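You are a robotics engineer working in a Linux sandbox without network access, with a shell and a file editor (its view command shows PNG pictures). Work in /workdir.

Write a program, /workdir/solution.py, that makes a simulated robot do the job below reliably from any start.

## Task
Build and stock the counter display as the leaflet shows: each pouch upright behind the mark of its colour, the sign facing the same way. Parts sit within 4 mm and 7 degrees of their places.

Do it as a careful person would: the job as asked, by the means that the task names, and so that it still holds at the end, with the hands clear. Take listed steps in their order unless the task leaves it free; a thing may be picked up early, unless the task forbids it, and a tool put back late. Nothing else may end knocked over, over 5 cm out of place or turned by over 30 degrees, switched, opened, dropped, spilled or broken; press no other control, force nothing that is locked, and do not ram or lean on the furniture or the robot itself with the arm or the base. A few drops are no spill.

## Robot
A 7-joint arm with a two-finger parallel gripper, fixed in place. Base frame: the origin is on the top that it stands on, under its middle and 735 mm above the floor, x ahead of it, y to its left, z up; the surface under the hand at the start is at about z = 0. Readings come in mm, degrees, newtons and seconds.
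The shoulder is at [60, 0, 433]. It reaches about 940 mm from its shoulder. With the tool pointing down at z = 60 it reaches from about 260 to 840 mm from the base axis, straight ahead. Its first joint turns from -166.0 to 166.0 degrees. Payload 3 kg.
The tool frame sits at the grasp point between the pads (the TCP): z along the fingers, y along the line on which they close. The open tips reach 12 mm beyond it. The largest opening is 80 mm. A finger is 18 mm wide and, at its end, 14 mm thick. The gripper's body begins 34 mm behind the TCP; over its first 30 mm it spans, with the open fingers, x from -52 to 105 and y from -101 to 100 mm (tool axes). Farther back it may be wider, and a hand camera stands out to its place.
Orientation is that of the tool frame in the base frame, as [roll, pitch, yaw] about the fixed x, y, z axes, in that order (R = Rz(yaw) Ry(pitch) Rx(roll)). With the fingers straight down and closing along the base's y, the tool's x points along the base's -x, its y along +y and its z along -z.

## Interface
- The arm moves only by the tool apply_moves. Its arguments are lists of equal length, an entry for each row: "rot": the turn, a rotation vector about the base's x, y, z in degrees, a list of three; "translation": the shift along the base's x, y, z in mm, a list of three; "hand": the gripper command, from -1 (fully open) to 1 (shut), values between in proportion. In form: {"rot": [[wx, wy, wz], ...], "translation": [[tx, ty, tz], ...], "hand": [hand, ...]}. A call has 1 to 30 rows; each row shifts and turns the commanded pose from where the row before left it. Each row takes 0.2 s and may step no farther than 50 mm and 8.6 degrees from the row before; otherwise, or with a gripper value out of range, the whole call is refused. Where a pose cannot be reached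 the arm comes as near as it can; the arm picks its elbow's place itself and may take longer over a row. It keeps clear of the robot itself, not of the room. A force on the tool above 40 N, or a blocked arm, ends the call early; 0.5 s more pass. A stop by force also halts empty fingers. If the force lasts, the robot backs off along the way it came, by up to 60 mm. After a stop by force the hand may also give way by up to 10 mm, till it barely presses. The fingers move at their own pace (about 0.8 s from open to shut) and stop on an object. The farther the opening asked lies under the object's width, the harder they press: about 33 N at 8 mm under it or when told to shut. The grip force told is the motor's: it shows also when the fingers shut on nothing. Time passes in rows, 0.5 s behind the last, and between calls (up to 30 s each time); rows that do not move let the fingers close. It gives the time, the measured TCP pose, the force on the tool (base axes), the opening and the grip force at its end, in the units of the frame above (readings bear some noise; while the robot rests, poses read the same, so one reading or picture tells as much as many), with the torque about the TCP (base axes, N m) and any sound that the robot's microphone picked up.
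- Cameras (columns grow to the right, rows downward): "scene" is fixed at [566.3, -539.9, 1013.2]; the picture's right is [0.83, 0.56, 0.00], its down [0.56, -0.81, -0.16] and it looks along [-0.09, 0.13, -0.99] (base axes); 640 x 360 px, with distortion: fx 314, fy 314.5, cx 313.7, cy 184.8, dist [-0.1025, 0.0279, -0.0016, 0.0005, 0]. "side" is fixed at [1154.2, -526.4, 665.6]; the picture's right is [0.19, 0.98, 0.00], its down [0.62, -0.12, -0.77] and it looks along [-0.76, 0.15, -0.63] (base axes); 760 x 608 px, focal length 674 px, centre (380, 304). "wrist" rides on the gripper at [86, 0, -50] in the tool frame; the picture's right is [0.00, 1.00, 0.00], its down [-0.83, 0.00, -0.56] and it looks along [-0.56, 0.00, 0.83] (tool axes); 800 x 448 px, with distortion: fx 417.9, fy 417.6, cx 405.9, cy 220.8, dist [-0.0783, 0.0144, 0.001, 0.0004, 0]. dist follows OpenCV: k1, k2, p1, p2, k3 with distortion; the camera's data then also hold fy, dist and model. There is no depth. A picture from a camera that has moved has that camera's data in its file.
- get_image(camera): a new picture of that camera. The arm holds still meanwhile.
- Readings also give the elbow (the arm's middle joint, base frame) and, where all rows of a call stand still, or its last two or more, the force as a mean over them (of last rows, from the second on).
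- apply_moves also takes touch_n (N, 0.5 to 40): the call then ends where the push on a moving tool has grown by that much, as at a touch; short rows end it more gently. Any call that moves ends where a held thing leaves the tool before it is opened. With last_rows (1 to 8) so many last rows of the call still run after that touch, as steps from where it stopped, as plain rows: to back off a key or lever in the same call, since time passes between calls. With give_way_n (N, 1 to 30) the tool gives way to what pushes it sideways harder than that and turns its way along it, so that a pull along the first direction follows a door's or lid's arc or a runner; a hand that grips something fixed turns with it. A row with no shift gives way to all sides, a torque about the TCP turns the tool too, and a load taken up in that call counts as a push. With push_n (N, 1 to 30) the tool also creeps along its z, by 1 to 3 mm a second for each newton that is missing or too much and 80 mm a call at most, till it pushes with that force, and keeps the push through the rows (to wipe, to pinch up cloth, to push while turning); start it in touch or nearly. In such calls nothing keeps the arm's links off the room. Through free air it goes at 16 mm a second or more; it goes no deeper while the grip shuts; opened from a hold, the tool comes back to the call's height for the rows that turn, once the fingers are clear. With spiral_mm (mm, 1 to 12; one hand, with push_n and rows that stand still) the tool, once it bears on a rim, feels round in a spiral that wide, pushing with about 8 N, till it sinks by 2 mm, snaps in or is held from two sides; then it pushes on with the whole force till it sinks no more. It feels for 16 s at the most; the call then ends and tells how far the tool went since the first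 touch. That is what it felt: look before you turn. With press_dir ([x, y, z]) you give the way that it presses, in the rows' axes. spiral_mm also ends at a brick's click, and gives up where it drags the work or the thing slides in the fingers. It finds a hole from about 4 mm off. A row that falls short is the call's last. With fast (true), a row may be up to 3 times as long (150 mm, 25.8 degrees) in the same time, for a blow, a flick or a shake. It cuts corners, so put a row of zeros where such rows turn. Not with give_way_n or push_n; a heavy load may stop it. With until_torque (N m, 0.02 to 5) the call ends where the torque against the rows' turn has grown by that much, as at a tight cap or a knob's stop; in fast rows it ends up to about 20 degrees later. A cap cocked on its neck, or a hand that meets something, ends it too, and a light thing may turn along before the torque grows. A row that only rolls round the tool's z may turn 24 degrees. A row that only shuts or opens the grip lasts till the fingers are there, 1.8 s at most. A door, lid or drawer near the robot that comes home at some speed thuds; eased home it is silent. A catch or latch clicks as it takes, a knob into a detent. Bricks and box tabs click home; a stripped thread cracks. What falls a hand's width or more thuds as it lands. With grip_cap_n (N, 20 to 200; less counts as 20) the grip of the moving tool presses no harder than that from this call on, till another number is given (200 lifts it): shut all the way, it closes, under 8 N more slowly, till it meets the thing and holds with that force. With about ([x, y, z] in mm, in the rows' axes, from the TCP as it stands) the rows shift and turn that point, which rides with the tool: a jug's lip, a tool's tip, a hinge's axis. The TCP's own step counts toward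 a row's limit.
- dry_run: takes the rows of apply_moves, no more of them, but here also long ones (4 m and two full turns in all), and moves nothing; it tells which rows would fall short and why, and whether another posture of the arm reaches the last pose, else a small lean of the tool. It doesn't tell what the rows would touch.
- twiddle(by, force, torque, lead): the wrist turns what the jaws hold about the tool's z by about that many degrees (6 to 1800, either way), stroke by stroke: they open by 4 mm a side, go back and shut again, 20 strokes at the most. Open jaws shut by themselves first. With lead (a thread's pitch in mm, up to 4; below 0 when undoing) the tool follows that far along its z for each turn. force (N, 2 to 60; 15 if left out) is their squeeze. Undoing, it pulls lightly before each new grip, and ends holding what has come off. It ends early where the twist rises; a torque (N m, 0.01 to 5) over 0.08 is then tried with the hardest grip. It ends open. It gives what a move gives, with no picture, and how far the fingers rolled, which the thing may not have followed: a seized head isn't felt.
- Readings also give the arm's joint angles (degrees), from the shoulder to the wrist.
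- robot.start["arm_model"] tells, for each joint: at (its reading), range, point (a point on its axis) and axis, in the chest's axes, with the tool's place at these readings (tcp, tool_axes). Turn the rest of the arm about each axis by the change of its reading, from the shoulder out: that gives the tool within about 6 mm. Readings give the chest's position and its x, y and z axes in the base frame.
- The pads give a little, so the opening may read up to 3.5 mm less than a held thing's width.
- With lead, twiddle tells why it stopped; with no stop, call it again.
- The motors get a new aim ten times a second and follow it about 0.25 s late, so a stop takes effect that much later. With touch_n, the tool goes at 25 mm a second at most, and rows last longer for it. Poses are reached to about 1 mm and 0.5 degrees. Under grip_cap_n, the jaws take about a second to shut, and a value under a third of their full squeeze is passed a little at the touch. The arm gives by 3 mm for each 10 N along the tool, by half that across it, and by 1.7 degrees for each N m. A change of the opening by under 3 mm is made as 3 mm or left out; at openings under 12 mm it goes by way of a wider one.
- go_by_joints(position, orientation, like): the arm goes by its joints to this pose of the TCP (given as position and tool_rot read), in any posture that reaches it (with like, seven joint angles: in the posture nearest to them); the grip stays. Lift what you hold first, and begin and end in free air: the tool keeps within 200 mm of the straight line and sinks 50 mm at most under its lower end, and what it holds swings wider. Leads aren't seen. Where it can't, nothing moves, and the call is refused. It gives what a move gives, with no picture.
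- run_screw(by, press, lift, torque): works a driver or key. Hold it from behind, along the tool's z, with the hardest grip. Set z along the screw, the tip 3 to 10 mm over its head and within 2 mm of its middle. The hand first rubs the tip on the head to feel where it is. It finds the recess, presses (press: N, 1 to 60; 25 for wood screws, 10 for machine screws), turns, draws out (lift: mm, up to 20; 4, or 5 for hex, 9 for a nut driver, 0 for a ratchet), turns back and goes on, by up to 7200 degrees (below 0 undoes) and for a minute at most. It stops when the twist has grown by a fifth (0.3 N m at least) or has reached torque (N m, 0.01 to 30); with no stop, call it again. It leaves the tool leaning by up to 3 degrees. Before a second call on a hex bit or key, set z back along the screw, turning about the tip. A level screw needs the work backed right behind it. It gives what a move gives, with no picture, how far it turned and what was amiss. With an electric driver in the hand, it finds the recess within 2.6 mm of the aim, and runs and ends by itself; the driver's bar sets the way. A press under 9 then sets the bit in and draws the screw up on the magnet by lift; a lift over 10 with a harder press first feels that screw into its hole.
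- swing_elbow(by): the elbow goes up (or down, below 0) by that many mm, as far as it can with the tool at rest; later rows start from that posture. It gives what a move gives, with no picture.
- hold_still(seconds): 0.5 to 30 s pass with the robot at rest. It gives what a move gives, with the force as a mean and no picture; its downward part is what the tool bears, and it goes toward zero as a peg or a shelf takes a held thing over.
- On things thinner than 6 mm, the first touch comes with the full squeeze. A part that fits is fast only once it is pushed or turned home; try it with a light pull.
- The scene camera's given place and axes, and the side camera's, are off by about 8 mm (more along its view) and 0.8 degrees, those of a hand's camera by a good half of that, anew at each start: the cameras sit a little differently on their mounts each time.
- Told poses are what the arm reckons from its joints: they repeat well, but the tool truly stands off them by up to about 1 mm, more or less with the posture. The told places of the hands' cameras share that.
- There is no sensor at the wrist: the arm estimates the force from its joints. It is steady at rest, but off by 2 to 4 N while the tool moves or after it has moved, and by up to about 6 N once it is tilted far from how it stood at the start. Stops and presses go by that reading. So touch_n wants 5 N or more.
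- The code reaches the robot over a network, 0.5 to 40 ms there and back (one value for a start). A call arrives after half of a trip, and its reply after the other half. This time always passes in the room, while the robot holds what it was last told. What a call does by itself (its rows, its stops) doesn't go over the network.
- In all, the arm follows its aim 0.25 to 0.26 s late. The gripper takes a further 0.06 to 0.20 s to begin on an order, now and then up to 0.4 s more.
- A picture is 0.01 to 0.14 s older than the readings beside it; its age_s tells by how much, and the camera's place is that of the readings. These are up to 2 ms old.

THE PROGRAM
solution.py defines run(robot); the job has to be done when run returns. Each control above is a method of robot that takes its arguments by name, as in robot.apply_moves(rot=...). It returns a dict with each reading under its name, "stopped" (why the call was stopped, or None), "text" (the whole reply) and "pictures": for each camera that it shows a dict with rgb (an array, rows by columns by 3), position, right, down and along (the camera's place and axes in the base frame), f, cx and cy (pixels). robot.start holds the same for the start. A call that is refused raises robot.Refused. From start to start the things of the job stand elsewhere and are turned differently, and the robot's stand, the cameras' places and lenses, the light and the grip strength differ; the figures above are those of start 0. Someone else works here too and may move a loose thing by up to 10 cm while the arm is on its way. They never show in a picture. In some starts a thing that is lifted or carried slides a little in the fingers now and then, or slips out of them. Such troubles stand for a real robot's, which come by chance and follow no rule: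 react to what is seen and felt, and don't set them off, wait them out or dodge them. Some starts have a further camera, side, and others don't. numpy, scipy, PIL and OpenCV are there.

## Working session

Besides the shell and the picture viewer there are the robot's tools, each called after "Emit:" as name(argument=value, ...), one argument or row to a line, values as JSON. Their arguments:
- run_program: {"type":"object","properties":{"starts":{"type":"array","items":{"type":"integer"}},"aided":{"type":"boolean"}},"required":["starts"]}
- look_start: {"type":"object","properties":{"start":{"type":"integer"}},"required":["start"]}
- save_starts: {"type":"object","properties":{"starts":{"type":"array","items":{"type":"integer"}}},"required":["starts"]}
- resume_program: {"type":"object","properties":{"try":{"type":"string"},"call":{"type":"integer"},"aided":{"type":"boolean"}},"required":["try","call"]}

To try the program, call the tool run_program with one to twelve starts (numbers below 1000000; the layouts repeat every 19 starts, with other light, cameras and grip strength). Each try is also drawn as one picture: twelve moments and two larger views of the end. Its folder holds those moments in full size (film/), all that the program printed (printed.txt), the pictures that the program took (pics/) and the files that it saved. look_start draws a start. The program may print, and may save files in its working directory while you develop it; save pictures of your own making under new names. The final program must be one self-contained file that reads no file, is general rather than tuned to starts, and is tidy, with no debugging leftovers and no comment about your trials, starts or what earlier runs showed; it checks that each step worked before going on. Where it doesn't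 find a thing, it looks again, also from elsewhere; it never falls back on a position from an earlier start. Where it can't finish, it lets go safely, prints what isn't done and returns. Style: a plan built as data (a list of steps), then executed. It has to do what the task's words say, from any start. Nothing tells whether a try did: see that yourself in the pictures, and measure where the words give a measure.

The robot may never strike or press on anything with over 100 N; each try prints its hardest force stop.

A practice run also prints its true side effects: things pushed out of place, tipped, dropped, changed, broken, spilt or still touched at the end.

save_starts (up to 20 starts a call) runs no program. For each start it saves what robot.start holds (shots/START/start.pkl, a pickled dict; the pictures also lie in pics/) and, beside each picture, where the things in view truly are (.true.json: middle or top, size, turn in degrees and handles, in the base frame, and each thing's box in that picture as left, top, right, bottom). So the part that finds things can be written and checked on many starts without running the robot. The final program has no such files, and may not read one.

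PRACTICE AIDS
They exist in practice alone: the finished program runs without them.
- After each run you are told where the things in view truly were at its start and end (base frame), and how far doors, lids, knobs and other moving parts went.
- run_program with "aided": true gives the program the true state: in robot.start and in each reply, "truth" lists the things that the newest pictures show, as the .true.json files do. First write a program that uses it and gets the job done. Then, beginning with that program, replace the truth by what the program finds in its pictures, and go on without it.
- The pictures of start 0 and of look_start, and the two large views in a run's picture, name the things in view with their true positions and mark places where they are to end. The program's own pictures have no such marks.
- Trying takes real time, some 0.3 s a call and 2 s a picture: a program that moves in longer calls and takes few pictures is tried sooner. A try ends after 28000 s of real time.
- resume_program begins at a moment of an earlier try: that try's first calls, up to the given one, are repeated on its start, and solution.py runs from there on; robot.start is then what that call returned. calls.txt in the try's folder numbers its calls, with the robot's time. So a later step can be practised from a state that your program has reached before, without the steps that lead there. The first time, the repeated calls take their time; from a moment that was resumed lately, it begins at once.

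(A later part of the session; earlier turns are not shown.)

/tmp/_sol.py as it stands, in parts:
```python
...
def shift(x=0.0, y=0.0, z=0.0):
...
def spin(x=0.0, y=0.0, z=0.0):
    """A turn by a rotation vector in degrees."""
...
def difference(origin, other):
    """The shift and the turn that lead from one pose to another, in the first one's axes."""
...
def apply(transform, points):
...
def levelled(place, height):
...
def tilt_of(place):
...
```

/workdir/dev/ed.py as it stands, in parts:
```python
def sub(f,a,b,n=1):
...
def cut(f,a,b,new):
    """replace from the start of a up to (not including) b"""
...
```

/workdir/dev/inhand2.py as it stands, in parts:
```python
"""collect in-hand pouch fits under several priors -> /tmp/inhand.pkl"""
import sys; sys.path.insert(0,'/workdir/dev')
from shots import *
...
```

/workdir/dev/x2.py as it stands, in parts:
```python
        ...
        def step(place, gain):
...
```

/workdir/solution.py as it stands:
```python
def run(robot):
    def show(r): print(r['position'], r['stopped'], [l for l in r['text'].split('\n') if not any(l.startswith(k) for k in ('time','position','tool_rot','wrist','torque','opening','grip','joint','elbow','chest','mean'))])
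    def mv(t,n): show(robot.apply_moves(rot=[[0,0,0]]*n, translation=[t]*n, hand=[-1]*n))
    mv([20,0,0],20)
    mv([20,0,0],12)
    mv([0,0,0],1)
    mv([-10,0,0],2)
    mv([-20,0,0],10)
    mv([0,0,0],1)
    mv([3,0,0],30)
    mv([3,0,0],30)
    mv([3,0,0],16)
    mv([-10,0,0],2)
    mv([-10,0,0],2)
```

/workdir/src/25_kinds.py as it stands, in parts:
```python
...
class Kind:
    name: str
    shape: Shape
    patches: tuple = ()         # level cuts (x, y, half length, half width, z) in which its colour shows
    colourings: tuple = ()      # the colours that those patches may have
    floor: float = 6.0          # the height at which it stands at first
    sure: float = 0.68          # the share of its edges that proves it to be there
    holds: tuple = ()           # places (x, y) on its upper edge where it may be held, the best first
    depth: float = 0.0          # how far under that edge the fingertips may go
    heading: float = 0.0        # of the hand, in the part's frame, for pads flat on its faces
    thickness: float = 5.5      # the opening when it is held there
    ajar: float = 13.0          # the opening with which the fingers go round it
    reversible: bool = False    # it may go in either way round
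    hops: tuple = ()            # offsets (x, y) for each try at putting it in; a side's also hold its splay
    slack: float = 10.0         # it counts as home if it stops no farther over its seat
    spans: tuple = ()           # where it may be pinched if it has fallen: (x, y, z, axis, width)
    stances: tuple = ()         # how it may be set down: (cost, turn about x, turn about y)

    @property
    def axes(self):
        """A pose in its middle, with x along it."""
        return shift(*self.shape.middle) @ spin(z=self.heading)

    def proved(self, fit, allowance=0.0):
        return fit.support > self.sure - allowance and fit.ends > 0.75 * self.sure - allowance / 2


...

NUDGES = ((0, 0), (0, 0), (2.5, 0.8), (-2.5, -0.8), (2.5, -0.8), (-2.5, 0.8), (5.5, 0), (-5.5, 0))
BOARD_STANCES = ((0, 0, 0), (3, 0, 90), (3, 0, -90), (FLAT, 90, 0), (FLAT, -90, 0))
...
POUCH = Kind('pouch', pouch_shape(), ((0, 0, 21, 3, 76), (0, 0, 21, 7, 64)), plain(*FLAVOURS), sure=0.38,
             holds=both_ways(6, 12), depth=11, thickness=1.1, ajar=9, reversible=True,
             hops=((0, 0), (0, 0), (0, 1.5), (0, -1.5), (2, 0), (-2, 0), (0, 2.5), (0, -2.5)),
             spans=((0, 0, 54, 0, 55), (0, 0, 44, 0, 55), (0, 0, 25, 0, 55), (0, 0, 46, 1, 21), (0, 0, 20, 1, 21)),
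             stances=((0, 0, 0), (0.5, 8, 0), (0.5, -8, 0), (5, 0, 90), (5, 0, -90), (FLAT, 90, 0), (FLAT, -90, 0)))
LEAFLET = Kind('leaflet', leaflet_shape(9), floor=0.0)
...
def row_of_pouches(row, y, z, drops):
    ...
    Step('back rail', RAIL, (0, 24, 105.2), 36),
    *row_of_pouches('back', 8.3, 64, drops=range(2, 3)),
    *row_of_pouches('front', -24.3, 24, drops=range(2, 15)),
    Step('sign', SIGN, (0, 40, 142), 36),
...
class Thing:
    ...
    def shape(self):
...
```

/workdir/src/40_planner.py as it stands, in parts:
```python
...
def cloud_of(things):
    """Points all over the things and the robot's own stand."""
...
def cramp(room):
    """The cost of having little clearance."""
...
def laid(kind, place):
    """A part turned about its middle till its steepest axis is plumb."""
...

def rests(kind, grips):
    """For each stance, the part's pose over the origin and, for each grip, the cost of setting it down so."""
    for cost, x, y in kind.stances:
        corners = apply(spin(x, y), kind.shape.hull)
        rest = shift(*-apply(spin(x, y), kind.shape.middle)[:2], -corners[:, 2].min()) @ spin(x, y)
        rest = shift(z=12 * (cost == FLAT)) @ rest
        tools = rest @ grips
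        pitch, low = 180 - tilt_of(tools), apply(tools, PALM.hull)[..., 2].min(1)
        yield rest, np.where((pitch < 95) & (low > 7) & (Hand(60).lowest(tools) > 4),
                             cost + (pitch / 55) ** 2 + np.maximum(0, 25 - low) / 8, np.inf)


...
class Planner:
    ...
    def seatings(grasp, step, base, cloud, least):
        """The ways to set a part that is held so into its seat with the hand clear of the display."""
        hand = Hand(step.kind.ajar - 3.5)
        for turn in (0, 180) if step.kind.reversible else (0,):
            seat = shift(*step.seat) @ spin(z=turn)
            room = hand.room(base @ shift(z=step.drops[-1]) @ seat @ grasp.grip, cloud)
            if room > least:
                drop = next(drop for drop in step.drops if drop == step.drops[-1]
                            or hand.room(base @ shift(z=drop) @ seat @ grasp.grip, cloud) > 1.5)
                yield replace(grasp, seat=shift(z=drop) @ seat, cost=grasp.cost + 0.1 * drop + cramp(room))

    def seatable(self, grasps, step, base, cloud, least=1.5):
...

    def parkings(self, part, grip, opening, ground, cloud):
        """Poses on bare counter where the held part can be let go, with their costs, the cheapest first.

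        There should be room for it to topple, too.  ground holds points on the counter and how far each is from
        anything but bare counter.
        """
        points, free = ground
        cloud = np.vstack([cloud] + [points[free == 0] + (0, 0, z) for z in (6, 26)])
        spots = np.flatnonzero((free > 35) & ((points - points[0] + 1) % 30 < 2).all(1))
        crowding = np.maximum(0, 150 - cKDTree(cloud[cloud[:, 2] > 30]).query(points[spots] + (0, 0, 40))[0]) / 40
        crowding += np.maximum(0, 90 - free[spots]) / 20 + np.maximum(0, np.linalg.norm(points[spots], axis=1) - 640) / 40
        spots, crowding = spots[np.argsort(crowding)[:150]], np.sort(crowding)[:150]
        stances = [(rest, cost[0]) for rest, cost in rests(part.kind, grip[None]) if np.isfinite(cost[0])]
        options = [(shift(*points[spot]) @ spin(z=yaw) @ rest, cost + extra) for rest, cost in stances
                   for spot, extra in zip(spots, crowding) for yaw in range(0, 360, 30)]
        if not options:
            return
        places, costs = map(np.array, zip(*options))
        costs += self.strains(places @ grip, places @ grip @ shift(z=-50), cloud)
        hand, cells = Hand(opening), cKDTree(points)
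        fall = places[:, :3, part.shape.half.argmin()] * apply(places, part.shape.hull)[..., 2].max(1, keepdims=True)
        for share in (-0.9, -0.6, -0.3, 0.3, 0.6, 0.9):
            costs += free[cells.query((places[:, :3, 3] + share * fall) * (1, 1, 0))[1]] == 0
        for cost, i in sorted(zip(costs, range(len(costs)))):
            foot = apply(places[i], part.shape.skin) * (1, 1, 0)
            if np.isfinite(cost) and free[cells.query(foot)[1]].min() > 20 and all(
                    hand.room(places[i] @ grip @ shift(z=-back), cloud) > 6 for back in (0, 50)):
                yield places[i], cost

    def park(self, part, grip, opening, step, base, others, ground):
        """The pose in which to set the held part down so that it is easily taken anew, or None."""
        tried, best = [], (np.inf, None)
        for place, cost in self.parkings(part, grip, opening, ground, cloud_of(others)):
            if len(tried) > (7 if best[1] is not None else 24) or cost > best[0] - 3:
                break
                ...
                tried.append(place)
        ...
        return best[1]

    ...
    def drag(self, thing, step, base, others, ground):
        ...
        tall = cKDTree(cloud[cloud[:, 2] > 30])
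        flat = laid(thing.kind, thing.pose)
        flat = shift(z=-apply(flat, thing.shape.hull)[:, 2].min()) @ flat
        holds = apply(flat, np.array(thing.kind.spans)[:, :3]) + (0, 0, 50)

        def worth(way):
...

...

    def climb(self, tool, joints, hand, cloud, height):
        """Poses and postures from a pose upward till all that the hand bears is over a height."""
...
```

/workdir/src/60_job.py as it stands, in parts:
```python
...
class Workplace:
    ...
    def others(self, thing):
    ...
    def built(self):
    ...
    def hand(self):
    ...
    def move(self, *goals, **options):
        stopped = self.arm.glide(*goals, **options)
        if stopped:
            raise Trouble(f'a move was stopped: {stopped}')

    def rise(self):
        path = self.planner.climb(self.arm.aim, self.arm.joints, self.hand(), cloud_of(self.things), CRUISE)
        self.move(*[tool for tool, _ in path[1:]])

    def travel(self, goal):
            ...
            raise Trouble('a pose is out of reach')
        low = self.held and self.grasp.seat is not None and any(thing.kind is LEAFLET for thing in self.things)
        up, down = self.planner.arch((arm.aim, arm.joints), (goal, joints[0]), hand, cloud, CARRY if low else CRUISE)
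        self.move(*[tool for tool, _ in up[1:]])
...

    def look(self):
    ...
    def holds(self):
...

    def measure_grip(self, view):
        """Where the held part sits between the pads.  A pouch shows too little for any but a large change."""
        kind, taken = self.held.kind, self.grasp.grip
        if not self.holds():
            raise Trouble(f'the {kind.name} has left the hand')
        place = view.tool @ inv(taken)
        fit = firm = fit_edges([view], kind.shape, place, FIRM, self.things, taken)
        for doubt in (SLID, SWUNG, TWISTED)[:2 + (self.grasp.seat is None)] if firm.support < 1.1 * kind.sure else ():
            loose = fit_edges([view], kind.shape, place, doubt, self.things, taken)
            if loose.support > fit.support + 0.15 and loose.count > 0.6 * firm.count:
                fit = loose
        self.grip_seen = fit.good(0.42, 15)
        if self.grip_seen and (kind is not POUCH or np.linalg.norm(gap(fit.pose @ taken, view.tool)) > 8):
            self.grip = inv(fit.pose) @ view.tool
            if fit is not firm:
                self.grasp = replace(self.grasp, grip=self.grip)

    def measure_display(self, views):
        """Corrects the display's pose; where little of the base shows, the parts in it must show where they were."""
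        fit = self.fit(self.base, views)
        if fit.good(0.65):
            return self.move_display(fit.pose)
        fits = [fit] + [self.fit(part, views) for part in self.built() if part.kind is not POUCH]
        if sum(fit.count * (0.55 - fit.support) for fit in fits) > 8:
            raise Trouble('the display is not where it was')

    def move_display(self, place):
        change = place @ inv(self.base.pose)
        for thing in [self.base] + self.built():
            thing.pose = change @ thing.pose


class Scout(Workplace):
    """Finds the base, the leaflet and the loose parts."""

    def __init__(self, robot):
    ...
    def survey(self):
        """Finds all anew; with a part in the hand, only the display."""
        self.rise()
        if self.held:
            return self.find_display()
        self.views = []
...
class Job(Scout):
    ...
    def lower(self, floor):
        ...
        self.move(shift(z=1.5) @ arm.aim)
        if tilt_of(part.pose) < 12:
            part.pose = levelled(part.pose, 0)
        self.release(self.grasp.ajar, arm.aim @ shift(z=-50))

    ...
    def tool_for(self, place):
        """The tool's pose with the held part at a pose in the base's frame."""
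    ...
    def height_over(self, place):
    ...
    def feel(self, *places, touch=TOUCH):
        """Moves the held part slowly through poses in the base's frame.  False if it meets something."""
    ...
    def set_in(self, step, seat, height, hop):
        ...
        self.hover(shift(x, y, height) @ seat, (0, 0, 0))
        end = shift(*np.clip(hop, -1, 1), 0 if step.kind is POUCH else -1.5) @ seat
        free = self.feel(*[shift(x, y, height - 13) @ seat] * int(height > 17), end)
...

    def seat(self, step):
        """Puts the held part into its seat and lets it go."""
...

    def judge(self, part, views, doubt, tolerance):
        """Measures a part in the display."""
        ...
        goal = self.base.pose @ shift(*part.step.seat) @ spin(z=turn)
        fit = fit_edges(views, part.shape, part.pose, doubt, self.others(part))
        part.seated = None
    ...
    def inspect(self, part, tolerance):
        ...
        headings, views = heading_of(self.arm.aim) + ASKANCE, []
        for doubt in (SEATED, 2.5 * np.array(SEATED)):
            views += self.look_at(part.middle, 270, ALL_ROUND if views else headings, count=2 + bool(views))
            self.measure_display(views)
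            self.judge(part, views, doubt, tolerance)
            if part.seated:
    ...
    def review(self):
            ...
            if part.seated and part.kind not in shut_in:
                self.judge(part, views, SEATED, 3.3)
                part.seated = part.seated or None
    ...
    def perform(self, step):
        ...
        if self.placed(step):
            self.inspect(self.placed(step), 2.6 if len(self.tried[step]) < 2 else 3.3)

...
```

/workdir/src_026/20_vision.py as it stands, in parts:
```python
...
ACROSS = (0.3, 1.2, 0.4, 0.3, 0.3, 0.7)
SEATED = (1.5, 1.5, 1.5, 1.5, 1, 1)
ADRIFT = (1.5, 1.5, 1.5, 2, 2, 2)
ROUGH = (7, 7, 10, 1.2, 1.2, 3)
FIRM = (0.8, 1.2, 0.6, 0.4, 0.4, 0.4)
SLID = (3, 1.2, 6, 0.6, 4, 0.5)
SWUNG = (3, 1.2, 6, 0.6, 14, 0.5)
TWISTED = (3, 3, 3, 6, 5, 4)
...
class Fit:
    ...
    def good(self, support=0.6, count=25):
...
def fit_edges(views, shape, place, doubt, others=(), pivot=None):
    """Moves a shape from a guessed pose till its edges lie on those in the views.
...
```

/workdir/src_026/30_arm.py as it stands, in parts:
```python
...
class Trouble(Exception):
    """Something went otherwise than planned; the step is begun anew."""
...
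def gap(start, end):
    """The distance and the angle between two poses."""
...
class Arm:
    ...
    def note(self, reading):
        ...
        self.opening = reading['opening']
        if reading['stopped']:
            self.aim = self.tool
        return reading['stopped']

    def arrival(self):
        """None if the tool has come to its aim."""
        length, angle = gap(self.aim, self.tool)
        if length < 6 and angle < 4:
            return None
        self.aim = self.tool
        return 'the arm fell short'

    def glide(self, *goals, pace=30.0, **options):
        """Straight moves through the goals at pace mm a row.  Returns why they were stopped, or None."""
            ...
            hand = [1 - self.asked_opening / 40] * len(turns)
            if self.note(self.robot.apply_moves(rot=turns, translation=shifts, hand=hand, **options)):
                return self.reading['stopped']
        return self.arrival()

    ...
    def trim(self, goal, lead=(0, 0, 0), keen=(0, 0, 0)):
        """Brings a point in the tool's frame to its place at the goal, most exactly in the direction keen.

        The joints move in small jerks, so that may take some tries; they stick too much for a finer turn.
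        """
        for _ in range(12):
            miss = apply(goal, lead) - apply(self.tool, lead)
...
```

```bash
cd /workdir; cat > /tmp/e.py <<'E'
import sys; sys.path.insert(0,'/workdir/dev')
from ed import *
# arm
sub('30_arm.py',"""        if reading['stopped']:
            self.aim = self.tool
""","""        self.fell_short = 'out of reach' in reading['text']
        if reading['stopped'] or self.fell_short:
            self.aim = self.tool
""")
cut('30_arm.py',"    def arrival(self","    def glide(self",'''    def arrival(self, goal):
        """None if the tool has come to its goal."""
        length, angle = gap(goal, self.tool)
        return None if length < 6 and angle < 4 else 'the arm fell short'

''')
sub('30_arm.py',"""        self.fell_short = 'out of reach' in reading['text']
        if reading['stopped'] or self.fell_short:
            self.aim = self.tool
        return reading['stopped']
""","""        stopped = reading['stopped'] or ('a pose is out of reach' if 'out of reach' in reading['text'] else None)
        if stopped:
            self.aim = self.tool
        return stopped
""")
cut('30_arm.py',"    def arrival(self","    def glide(self",'''    def arrival(self):
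        """None if the tool has come to its aim."""
        length, angle = gap(self.aim, self.tool)
        return None if length < 6 and angle < 4 else 'the arm fell short'

''')
sub('30_arm.py',"""            if self.note(self.robot.apply_moves(rot=turns, translation=shifts, hand=hand, **options)):
                return self.reading['stopped']
""","""            stopped = self.note(self.robot.apply_moves(rot=turns, translation=shifts, hand=hand, **options))
            if stopped:
                return stopped
""")
sub('30_arm.py',"""            if stopped:
                return

    def grip""","""            if stopped or gap(self.aim, self.tool)[0] > 3.5:
                return

    def grip""")
sub('30_arm.py',"""        The joints move in small jerks, so that may take some tries; they stick too much for a finer turn.
""","""        The joints move in small jerks, so that may take some tries; they stick too much for a finer turn.
        It gives up where something holds the tool back.
""")
# vision
sub('20_vision.py',"""SEATED = (1.5, 1.5, 1.5, 1.5, 1, 1)
""","""REGISTERED = (1, 1, 1, 0.1, 0.1, 0.1)
""")
sub('20_vision.py',"SLID = (3, 1.2, 6, 0.6, 4, 0.5)","SLID = (1, 1.2, 6, 0.6, 3, 0.5)")
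# kinds
sub('25_kinds.py',"""    spans: tuple = ()  ""","""    play: tuple = (1.5, 1.5, 1.5, 1.5, 1, 1)    # the doubt of its pose once it is let go there
    spans: tuple = ()  """)
sub('25_kinds.py',"(5.5, 0), (-5.5, 0))","(6, 0), (-6, 0), (11, 0), (-11, 0))")
sub('25_kinds.py',"ajar=9, reversible=True,","ajar=9, reversible=True, play=(2.5, 1.5, 0.8, 0.4, 0.4, 1),")
sub('25_kinds.py',"*row_of_pouches('back', 8.3, 64, drops=range(2, 3)),","*row_of_pouches('back', 8.3, 64, drops=range(1)),")
sub('25_kinds.py',"drops=range(2, 15)","drops=range(15)")
# planner
sub('40_planner.py',"""cloud) > 1.5)
                yield replace(grasp, seat=shift(z=drop) @ seat, cost=grasp.cost + 0.1 * drop + cramp(room))
""","""cloud) > 2)
                swing = 0.1 + 0.03 * abs(apply(grasp.grip, (0, 0, 7))[0])
                yield replace(grasp, seat=shift(z=drop) @ seat, cost=grasp.cost + swing * drop + cramp(room))
""")
sub('40_planner.py',"def parkings(self, part, grip, opening, ground, cloud):","def parkings(self, part, grip, opening, base, ground, cloud):")
sub('40_planner.py',"self.parkings(part, grip, opening, ground, cloud_of(others))","self.parkings(part, grip, opening, base, ground, cloud_of(others))")
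sub('40_planner.py',"""        spots, crowding = spots[np.argsort""","""        crowding += np.linalg.norm(points[spots] - base[:3, 3], axis=1) / 250
        spots, crowding = spots[np.argsort""")
# job
sub('60_job.py',"""    def rise(self):
        path = self.planner.climb(self.arm.aim, self.arm.joints, self.hand(), cloud_of(self.things), CRUISE)
""","""    def rise(self, height=CRUISE):
        path = self.planner.climb(self.arm.aim, self.arm.joints, self.hand(), cloud_of(self.things), height)
""")
sub('60_job.py',"""        low = self.held and self.grasp.seat is not None and any(thing.kind is LEAFLET for thing in self.things)
""","""        steady = self.held and (self.grasp.seat is not None or self.grip_seen)
        low = steady and any(thing.kind is LEAFLET for thing in self.things)
""")
sub('60_job.py',"""        self.rise()
        self.look()
        place""","""        self.rise(CARRY)
        self.look()
        place""")
cut('60_job.py',"    def measure_grip(self","    def move_display(self",'''    def measure_grip(self, view):
        """Where the held part sits between the pads: as it was taken, or slid and swung down by its weight.

        Of a pouch, only a sideways offset or a large change can be told.
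        """
        kind, taken = self.held.kind, self.grasp.grip
        if not self.holds():
            raise Trouble(f'the {kind.name} has left the hand')
        place = view.tool @ inv(taken)
        hanging = taken @ shift(z=5) @ spin(y=math.degrees(math.atan2(*-view.tool[2, [0, 2]])))
        fit = firm = fit_edges([view], kind.shape, place, FIRM, self.things, taken)
        for doubt in (SLID, SWUNG, TWISTED)[:2 + (self.grasp.seat is None)] if firm.support < 1.1 * kind.sure else ():
            loose = fit_edges([view], kind.shape, place, doubt, self.things, hanging)
            if loose.support > fit.support + 0.15 and loose.count > 0.6 * firm.count:
                fit = loose
        self.grip_seen, grip = fit.good(0.42, 15), inv(fit.pose) @ view.tool
        if self.grip_seen and kind is POUCH and np.linalg.norm(gap(taken, grip)) < 11:
            self.grip = taken @ shift(y=0.7 * difference(taken, grip)[1])
        elif self.grip_seen:
            self.grip, self.grasp = grip, self.grasp if fit is firm else replace(self.grasp, grip=grip)

    def measure_display(self, views):
        """Corrects the display's pose, and the views' by it.  Where little of the base shows, its parts must."""
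        fit = self.fit(self.base, views)
        if fit.good(0.65):
            self.move_display(fit.pose)
            for view in views if len(views) > 1 else ():
                own = self.fit(self.base, [view], REGISTERED)
                view.eye = self.base.pose @ inv(own.pose) @ view.eye if own.good() else view.eye
            return
        fits = [fit] + [self.fit(part, views) for part in self.built() if part.kind is not POUCH]
        if sum(fit.count * (0.55 - fit.support) for fit in fits) > 8:
            raise Trouble('the display is not where it was')

''')
sub('60_job.py',"""        if tilt_of(part.pose) < 12:
            part.pose = levelled(part.pose, 0)
""","""        part.pose = grounded(part.kind, laid(part.kind, part.pose))
""")
sub('40_planner.py',"""def rests(kind, grips):""","""def grounded(kind, place):
    return shift(z=-apply(place, kind.shape.hull)[:, 2].min()) @ place


def rests(kind, grips):""")
sub('40_planner.py',"""        flat = laid(thing.kind, thing.pose)
        flat = shift(z=-apply(flat, thing.shape.hull)[:, 2].min()) @ flat
""","""        flat = grounded(thing.kind, laid(thing.kind, thing.pose))
""")
cut('60_job.py',"        end = shift(*np.clip(hop","    def seat(self",'''        end = shift(*np.clip(hop, -1, 1), 3 if step.kind is POUCH else -1.5) @ seat
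        free = self.feel(*[shift(x, y, height - 13) @ seat] * int(height > 17), end)
        over = self.height_over(seat) + (0 if free else 3)
        if step.kind is POUCH and over < step.kind.slack + 2:
            self.arm.trim(self.tool_for(shift(z=over) @ seat), apply(inv(self.grip), POUCH.shape.middle))
            self.feel(shift(z=-0.7) @ seat)

''')
sub('60_job.py',"""    def judge(self, part, views, doubt, tolerance):""","""    def judge(self, part, views, tolerance, width=1.0):""")
sub('60_job.py',"""fit_edges(views, part.shape, part.pose, doubt, self.others(part))""","""fit_edges(views, part.shape, part.pose, width * np.array(part.kind.play), self.others(part))""")
sub('60_job.py',"for doubt in (SEATED, 2.5 * np.array(SEATED)):","for width in (1.0, 2.5):")
sub('60_job.py',"self.judge(part, views, doubt, tolerance)","self.judge(part, views, tolerance, width)")
sub('60_job.py',"self.judge(part, views, SEATED, 3.3)","self.judge(part, views, 3.5)")
sub('60_job.py',"2.6 if len(self.tried[step]) < 2 else 3.3)","2.7 if len(self.tried[step]) < 2 else 3.5)")
E
python3 /tmp/e.py; grep -n "SEATED" src/*.py; sed -n '/def note(/,/def swing/p' src/30_arm.py; dev/build.sh; n=$(grep -n -m1 "left the tool" runs/027_start7/log.txt | cut -d: -f1); dev/log.sh 027_start7 $((n-3)) 2999 190 | grep -v -E "fit |survey|review|spot_fallen|select|inspect|pouch|find_leaf" | head -80
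```

```text
    def note(self, reading):
        self.reading = reading
        self.tool = pose(Rotation.from_euler('xyz', reading['tool_rot'], degrees=True).as_matrix(), reading['position'])
        self.joints = np.array(reading['joint angles'], float)
        self.opening = reading['opening']
        stopped = reading['stopped'] or ('a pose is out of reach' if 'out of reach' in reading['text'] else None)
        if stopped:
            self.aim = self.tool
        return stopped

    def arrival(self):
        """None if the tool has come to its aim."""
        length, angle = gap(self.aim, self.tool)
        return None if length < 6 and angle < 4 else 'the arm fell short'

    def glide(self, *goals, pace=30.0, **options):
        """Straight moves through the goals at pace mm a row.  Returns why they were stopped, or None."""
        rows = []
        for goal in goals:
            length, angle = gap(self.aim, goal)
            count = max(1, math.ceil(length / pace), math.ceil(angle / min(8.0, pace / 2)))
            turn = Rotation.from_matrix(goal[:3, :3] @ self.aim[:3, :3].T).as_rotvec(degrees=True)
            rows += [((turn / count).tolist(), ((goal - self.aim)[:3, 3] / count).tolist())] * count
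            self.aim = goal
        for first in range(0, len(rows), 30):
            turns, shifts = map(list, zip(*rows[first:first + 30]))
            hand = [1 - self.asked_opening / 40] * len(turns)
            stopped = self.note(self.robot.apply_moves(rot=turns, translation=shifts, hand=hand, **options))
            if stopped:
                return stopped
        return self.arrival()

    def swing(self, goal, joints, splits=2):
2211 solution.py
127:    held pink rail v51 off [ 2.47  0.42 -0.1 ] tilt 0 o=5.6
129:[235] t=453.8 seat front rail
130:  [236] apply_moves t=455.8 p=[143.8, -472.3, 156.6] F=[-0.4, 1.5, -0.9] o=0.0 j=[-72, 21, -6, 140, 7, 19, -92] stop=stopped in row 5: the held thing left the tool; the commande []
131:Setback: a move was stopped: stopped in row 5: the held thing left the tool; the commanded pose is now the measured one
133:EVENT     moved v52 call 241 pink rail [152.0, -523.0, 3.0] yaw 9.0 tilt 90 from [146.0, -472.0, 24.0] yaw 7.0
179:    grasp [  0.8  -11.47  18.  ] z [-0.07  1.   -0.  ] x [1.   0.07 0.  ] lean 0.0 cost 8.7 at [ 147.15 -506.71    3.65] seat False width 36.0 cpu 1.0
180:[289] t=589.2 take front rail
182:  [309] apply_moves t=632.5 p=[148.6, -524.4, 19.5] F=[-1.0, 2.4, 0.5] o=52.1 j=[-82, 47, 2, 122, 11, 11, -100] stop=stopped in row 6: the force on the tool changed by as much a []
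183:Setback: the fingers met something at the rail
230:    grasp [ 35.73 -10.47  18.  ] z [-0.07  1.   -0.  ] x [-1.   -0.07  0.  ] lean 0.0 cost 7.5 at [ 147.42 -506.69    2.97] seat False width 36.0 cpu 1.0
231:[362] t=749.4 take front rail
233:  [379] apply_moves t=800.4 p=[113.7, -529.7, 23.6] F=[-1.1, 0.9, -0.1] o=52.1 j=[-83, 47, 0, 121, 19, 13, 71] stop=stopped in row 5: the force on the tool changed by as much a []
234:Setback: the fingers met something at the rail
281:    grasp [ 35.73 -10.47  18.  ] z [-0.07  1.   -0.  ] x [1.   0.07 0.  ] lean 0.0 cost 7.3 at [ 147.37 -506.51    3.16] seat False width 36.0 cpu 1.1
282:[434] t=915.6 draw_clear
283:  [438] apply_moves t=950.4 p=[171.5, -540.6, 19.0] F=[0.0, 1.6, -0.6] o=0.0 j=[-79, 49, 0, 117, -2, 14, -117] stop=stopped in row 15: the force on the tool changed by as much  []
284:  [440] apply_moves t=952.0 p=[172.4, -542.1, 19.1] F=[-0.6, 2.0, -1.2] o=0.0 j=[-79, 49, 0, 117, -2, 14, -117] stop=stopped in row 2: the force on the tool passed its limit at  []
326:    grasp [-30.74 -10.82  18.  ] z [ 0.07  1.   -0.  ] x [ 1.   -0.07  0.  ] lean 0.0 cost 7.9 at [ 147.58 -507.48    2.91] seat False width 36.0 cpu 0.9
327:[484] t=1042.0 take front rail
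329:  [504] apply_moves t=1111.7 p=[181.2, -520.4, 19.8] F=[-1.6, 1.3, 0.9] o=52.4 j=[-72, 48, -4, 121, -6, 12, -77] stop=stopped in row 6: the force on the tool changed by as much a []
330:Setback: the fingers met something at the rail
377:    grasp [ 35.73 -10.47  18.  ] z [-0.07  1.   -0.  ] x [1.   0.07 0.  ] lean 0.0 cost 7.1 at [ 147.49 -506.96    3.48] seat False width 36.0 cpu 1.2
378:[559] t=1225.2 take front rail
380:  [578] apply_moves t=1281.0 p=[114.1, -529.3, 23.6] F=[-0.8, -1.6, 1.3] o=52.4 j=[-86, 47, 2, 122, 12, 12, -104] stop=stopped in row 5: the force on the tool changed by as much a []
381:Setback: the fingers met something at the rail
423:    grasp [  0.73 -10.47  18.  ] z [-0.07  1.   -0.  ] x [-1.   -0.07  0.  ] lean 0.0 cost 7.9 at [ 147.42 -507.23    3.15] seat False width 36.0 cpu 1.0
424:[622] t=1371.0 draw_clear
425:  [626] apply_moves t=1405.3 p=[171.1, -541.7, 19.1] F=[0.2, 0.6, -0.5] o=0.0 j=[-78, 49, -1, 117, 1, 14, -119] stop=stopped in row 15: the force on the tool changed by as much  []
427:EVENT     moved v148 call 633 pink rail [199.0, -558.0, 3.0] yaw 7.0 tilt 90 from [152.0, -523.0, 3.0] yaw 9.0
475:    grasp [ -1.11 -11.58  18.  ] z [-0.34  0.94 -0.  ] x [0.94 0.34 0.  ] lean 0.0 cost 7.6 at [ 194.4  -542.5     3.55] seat False width 36.0 cpu 1.3
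476:[683] t=1525.1 take front rail
478:    held pink rail v166 off [-2.94  1.32 -0.34] tilt 90 o=34.7
480:[707] t=1586.8 set_down front rail
481:EVENT     held pink rail v167 off [-4.17  1.   -0.35] tilt 90 o=34.7
483:EVENT     held pink rail v168 off [-4.03  0.42 -0.53] tilt 90 o=34.7
485:  [716] apply_moves t=1607.0 p=[-87.9, -389.6, 112.7] F=[-0.5, 2.1, 0.9] o=34.7 j=[-101, 54, -3, 96, -11, 99, -9] stop=stopped in row 7: the force on the tool changed by as much a []
486:  [717] apply_moves t=1608.2 p=[-87.8, -389.7, 112.7] F=[-1.1, 1.3, 1.0] o=34.7 j=[-101, 54, -4, 96, -11, 99, -9] stop=stopped in row 3: the force on the tool changed by as much a []
487:[718] t=1608.9 release
488:    set down at [ -88.32 -378.52  113.67] tilt 89.8 cpu 4.8
490:    grasp [16.    0.   25.14] z [-0.14  0.   -0.99] x [ 0.99 -0.   -0.14] lean 0 cost 2.8 at [ -70.32 -378.5   113.59] seat [  0. -40.  30.] width 5.5 cpu 0.6
491:[720] t=1611.4 take front rail
492:EVENT     moved v169 call 726 pink rail [-86.0, -376.0, 110.0] yaw -100.0 tilt 90 from [136.0, -393.0, 24.0] yaw 7.0
494:Setback: the rail is not where it was
536:    grasp [-8.    0.   25.14] z [ 0.14 -0.   -0.99] x [ 0.99 -0.    0.14] lean 0 cost 2.4 at [ -70.38 -377.29  110.58] seat [  0. -40.  30.] width 5.5 cpu 0.5
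537:[779] t=1722.0 take front rail
540:    held pink rail v188 off [-0.55 -0.05 -2.4 ] tilt 90 o=5.6
542:[804] t=1790.8 seat front rail
543:    held pink rail v189 off [ 0.08 -0.29 -1.36] tilt 1 o=5.6
546:    held pink rail v190 off [-0.19 -0.   -1.13] tilt 0 o=5.6
549:  [815] apply_moves t=1810.3 p=[393.0, -333.0, 57.2] F=[-1.1, 0.8, 1.1] o=5.6 j=[-50, 37, 5, 134, 19, 14, 45] stop=stopped in row 22: the force on the tool changed by as much  []
550:    held pink rail v191 off [ 0.57 -0.68 -1.54] tilt 0 o=5.6
553:[817] t=1811.3 release
559:    grasp [ 0.  0. 38.] z [ 0.  0. -1.] x [-1.  0. -0.] lean 0 cost 3.2 at [ 134.13 -394.34    6.62] seat [ 0. -8. 70.] width 5.5 cpu 5.3
560:[829] t=1834.0 take middle rail
563:    held pink rail v197 off [ 2.36  0.76 -0.1 ] tilt 0 o=5.0
565:[850] t=1871.2 seat middle rail
566:    held pink rail v198 off [ 2.62  0.22 -0.73] tilt 0 o=5.0
569:    held pink rail v199 off [ 2.24 -1.38 -0.3 ] tilt 0 o=5.0
572:  [859] apply_moves t=1885.5 p=[425.4, -336.3, 108.1] F=[0.2, -0.2, 1.0] o=5.0 j=[-42, 30, 0, 135, 0, 15, -112] stop=stopped in row 22: the force on the tool changed by as much  []
573:    held pink rail v200 off [ 2.27 -1.57 -0.23] tilt 0 o=5.0
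576:[861] t=1886.5 release
582:    grasp [ 0.  0. 38.] z [ 0.  0. -1.] x [-1.  0. -0.] lean 0 cost 3.4 at [ 138.92 -433.19    5.57] seat [  0.   24.  105.2] width 5.5 cpu 2.0
583:[873] t=1902.1 take back rail
586:    held pink rail v206 off [2.32 0.65 0.39] tilt 0 o=5.0
588:[894] t=1932.6 seat back rail
589:    held pink rail v207 off [ 0.9  -0.65 -0.37] tilt 0 o=5.0
592:    held pink rail v208 off [ 1.03 -0.17  0.03] tilt 0 o=5.0
595:  [904] apply_moves t=1947.9 p=[455.3, -347.2, 161.1] F=[-1.0, 1.1, 0.1] o=5.0 j=[-40, 25, -1, 132, 0, 23, 69] stop=stopped in row 14: the force on the tool changed by as much  []
596:    held pink rail v209 off [ 0.82  0.33 -1.07] tilt 0 o=5.0
599:  [910] apply_moves t=1953.5 p=[454.8, -348.5, 161.2] F=[0.0, 1.7, -0.8] o=5.0 j=[-40, 25, -1, 132, 0, 24, 68] stop=stopped in row 7: the force on the tool changed by as much a []
600:    held pink rail v210 off [ 0.92  0.16 -0.73] tilt 0 o=5.0
603:  [916] apply_moves t=1958.7 p=[454.5, -349.8, 161.2] F=[-1.4, 1.0, 1.1] o=5.0 j=[-40, 25, -1, 131, 0, 24, 68] stop=stopped in row 5: the force on the tool changed by as much a []
604:    held pink rail v211 off [ 1.26  0.49 -0.92] tilt 0 o=5.0
607:  [922] apply_moves t=1965.2 p=[455.0, -345.8, 151.7] F=[0.4, -0.5, 0.9] o=5.0 j=[-40, 26, -1, 131, 2, 22, 67] stop=stopped in row 12: the force on the tool changed by as much  []
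608:    held pink rail v212 off [0.25 0.55 0.03] tilt 5 o=5.0
613:  [927] apply_moves t=1971.5 p=[453.4, -347.9, 152.4] F=[1.6, 0.1, -0.1] o=5.3 j=[-35, 26, -6, 133, -4, 20, 74] stop=stopped in row 12: the force on the tool changed by as much  []
614:    held pink rail v213 off [ 0.44  0.04 -0.72] tilt 5 o=5.3
619:Setback: the rail has turned in the hand
621:    held pink rail v214 off [ 2.68  0.87 -1.27] tilt 18 o=5.3
628:EVENT     held pink rail v215 off [ 4.57 -0.34 -2.83] tilt 17 o=5.0
```

```bash
cd /workdir; ls; wc -l src/*.py solution.py; cat dev/build.sh; cat dev/conf.py
```

```text
__pycache__
dev
pics
runs
shots
solution.py
src
src_016
src_026
start0
tab.py
    31 src/00_head.py
   209 src/10_geometry.py
   274 src/20_vision.py
   139 src/25_kinds.py
   190 src/30_arm.py
   358 src/40_planner.py
   127 src/50_finding.py
   110 src/55_astray.py
   618 src/60_job.py
  2211 solution.py
  4267 total
#!/bin/bash
# usage: build.sh [final | extra dev files...]
cd /workdir
if [ "$1" = final ]; then cat src/*.py > solution.py; else
{ cat src/*.py; cat dev/conf.py dev/hooks.py; for f in "$@"; do cat dev/$f.py; done; } > solution.py; fi
python3 -m py_compile solution.py && wc -l solution.py

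VERBOSE = False
LOGFITS = ('fit', 'measure_grip', 'judge', 'spot_display', 'spot_standing', 'leaflet_in')
TRACED = ('survey', 'spot_standing', 'spot_fallen', 'find_leaflet', 'select', 'take', 'seat', 'release', 'inspect', 'set_down', 'draw_clear', 'review')
SPEAK = ('run', 'note_setback', 'inspect')
```

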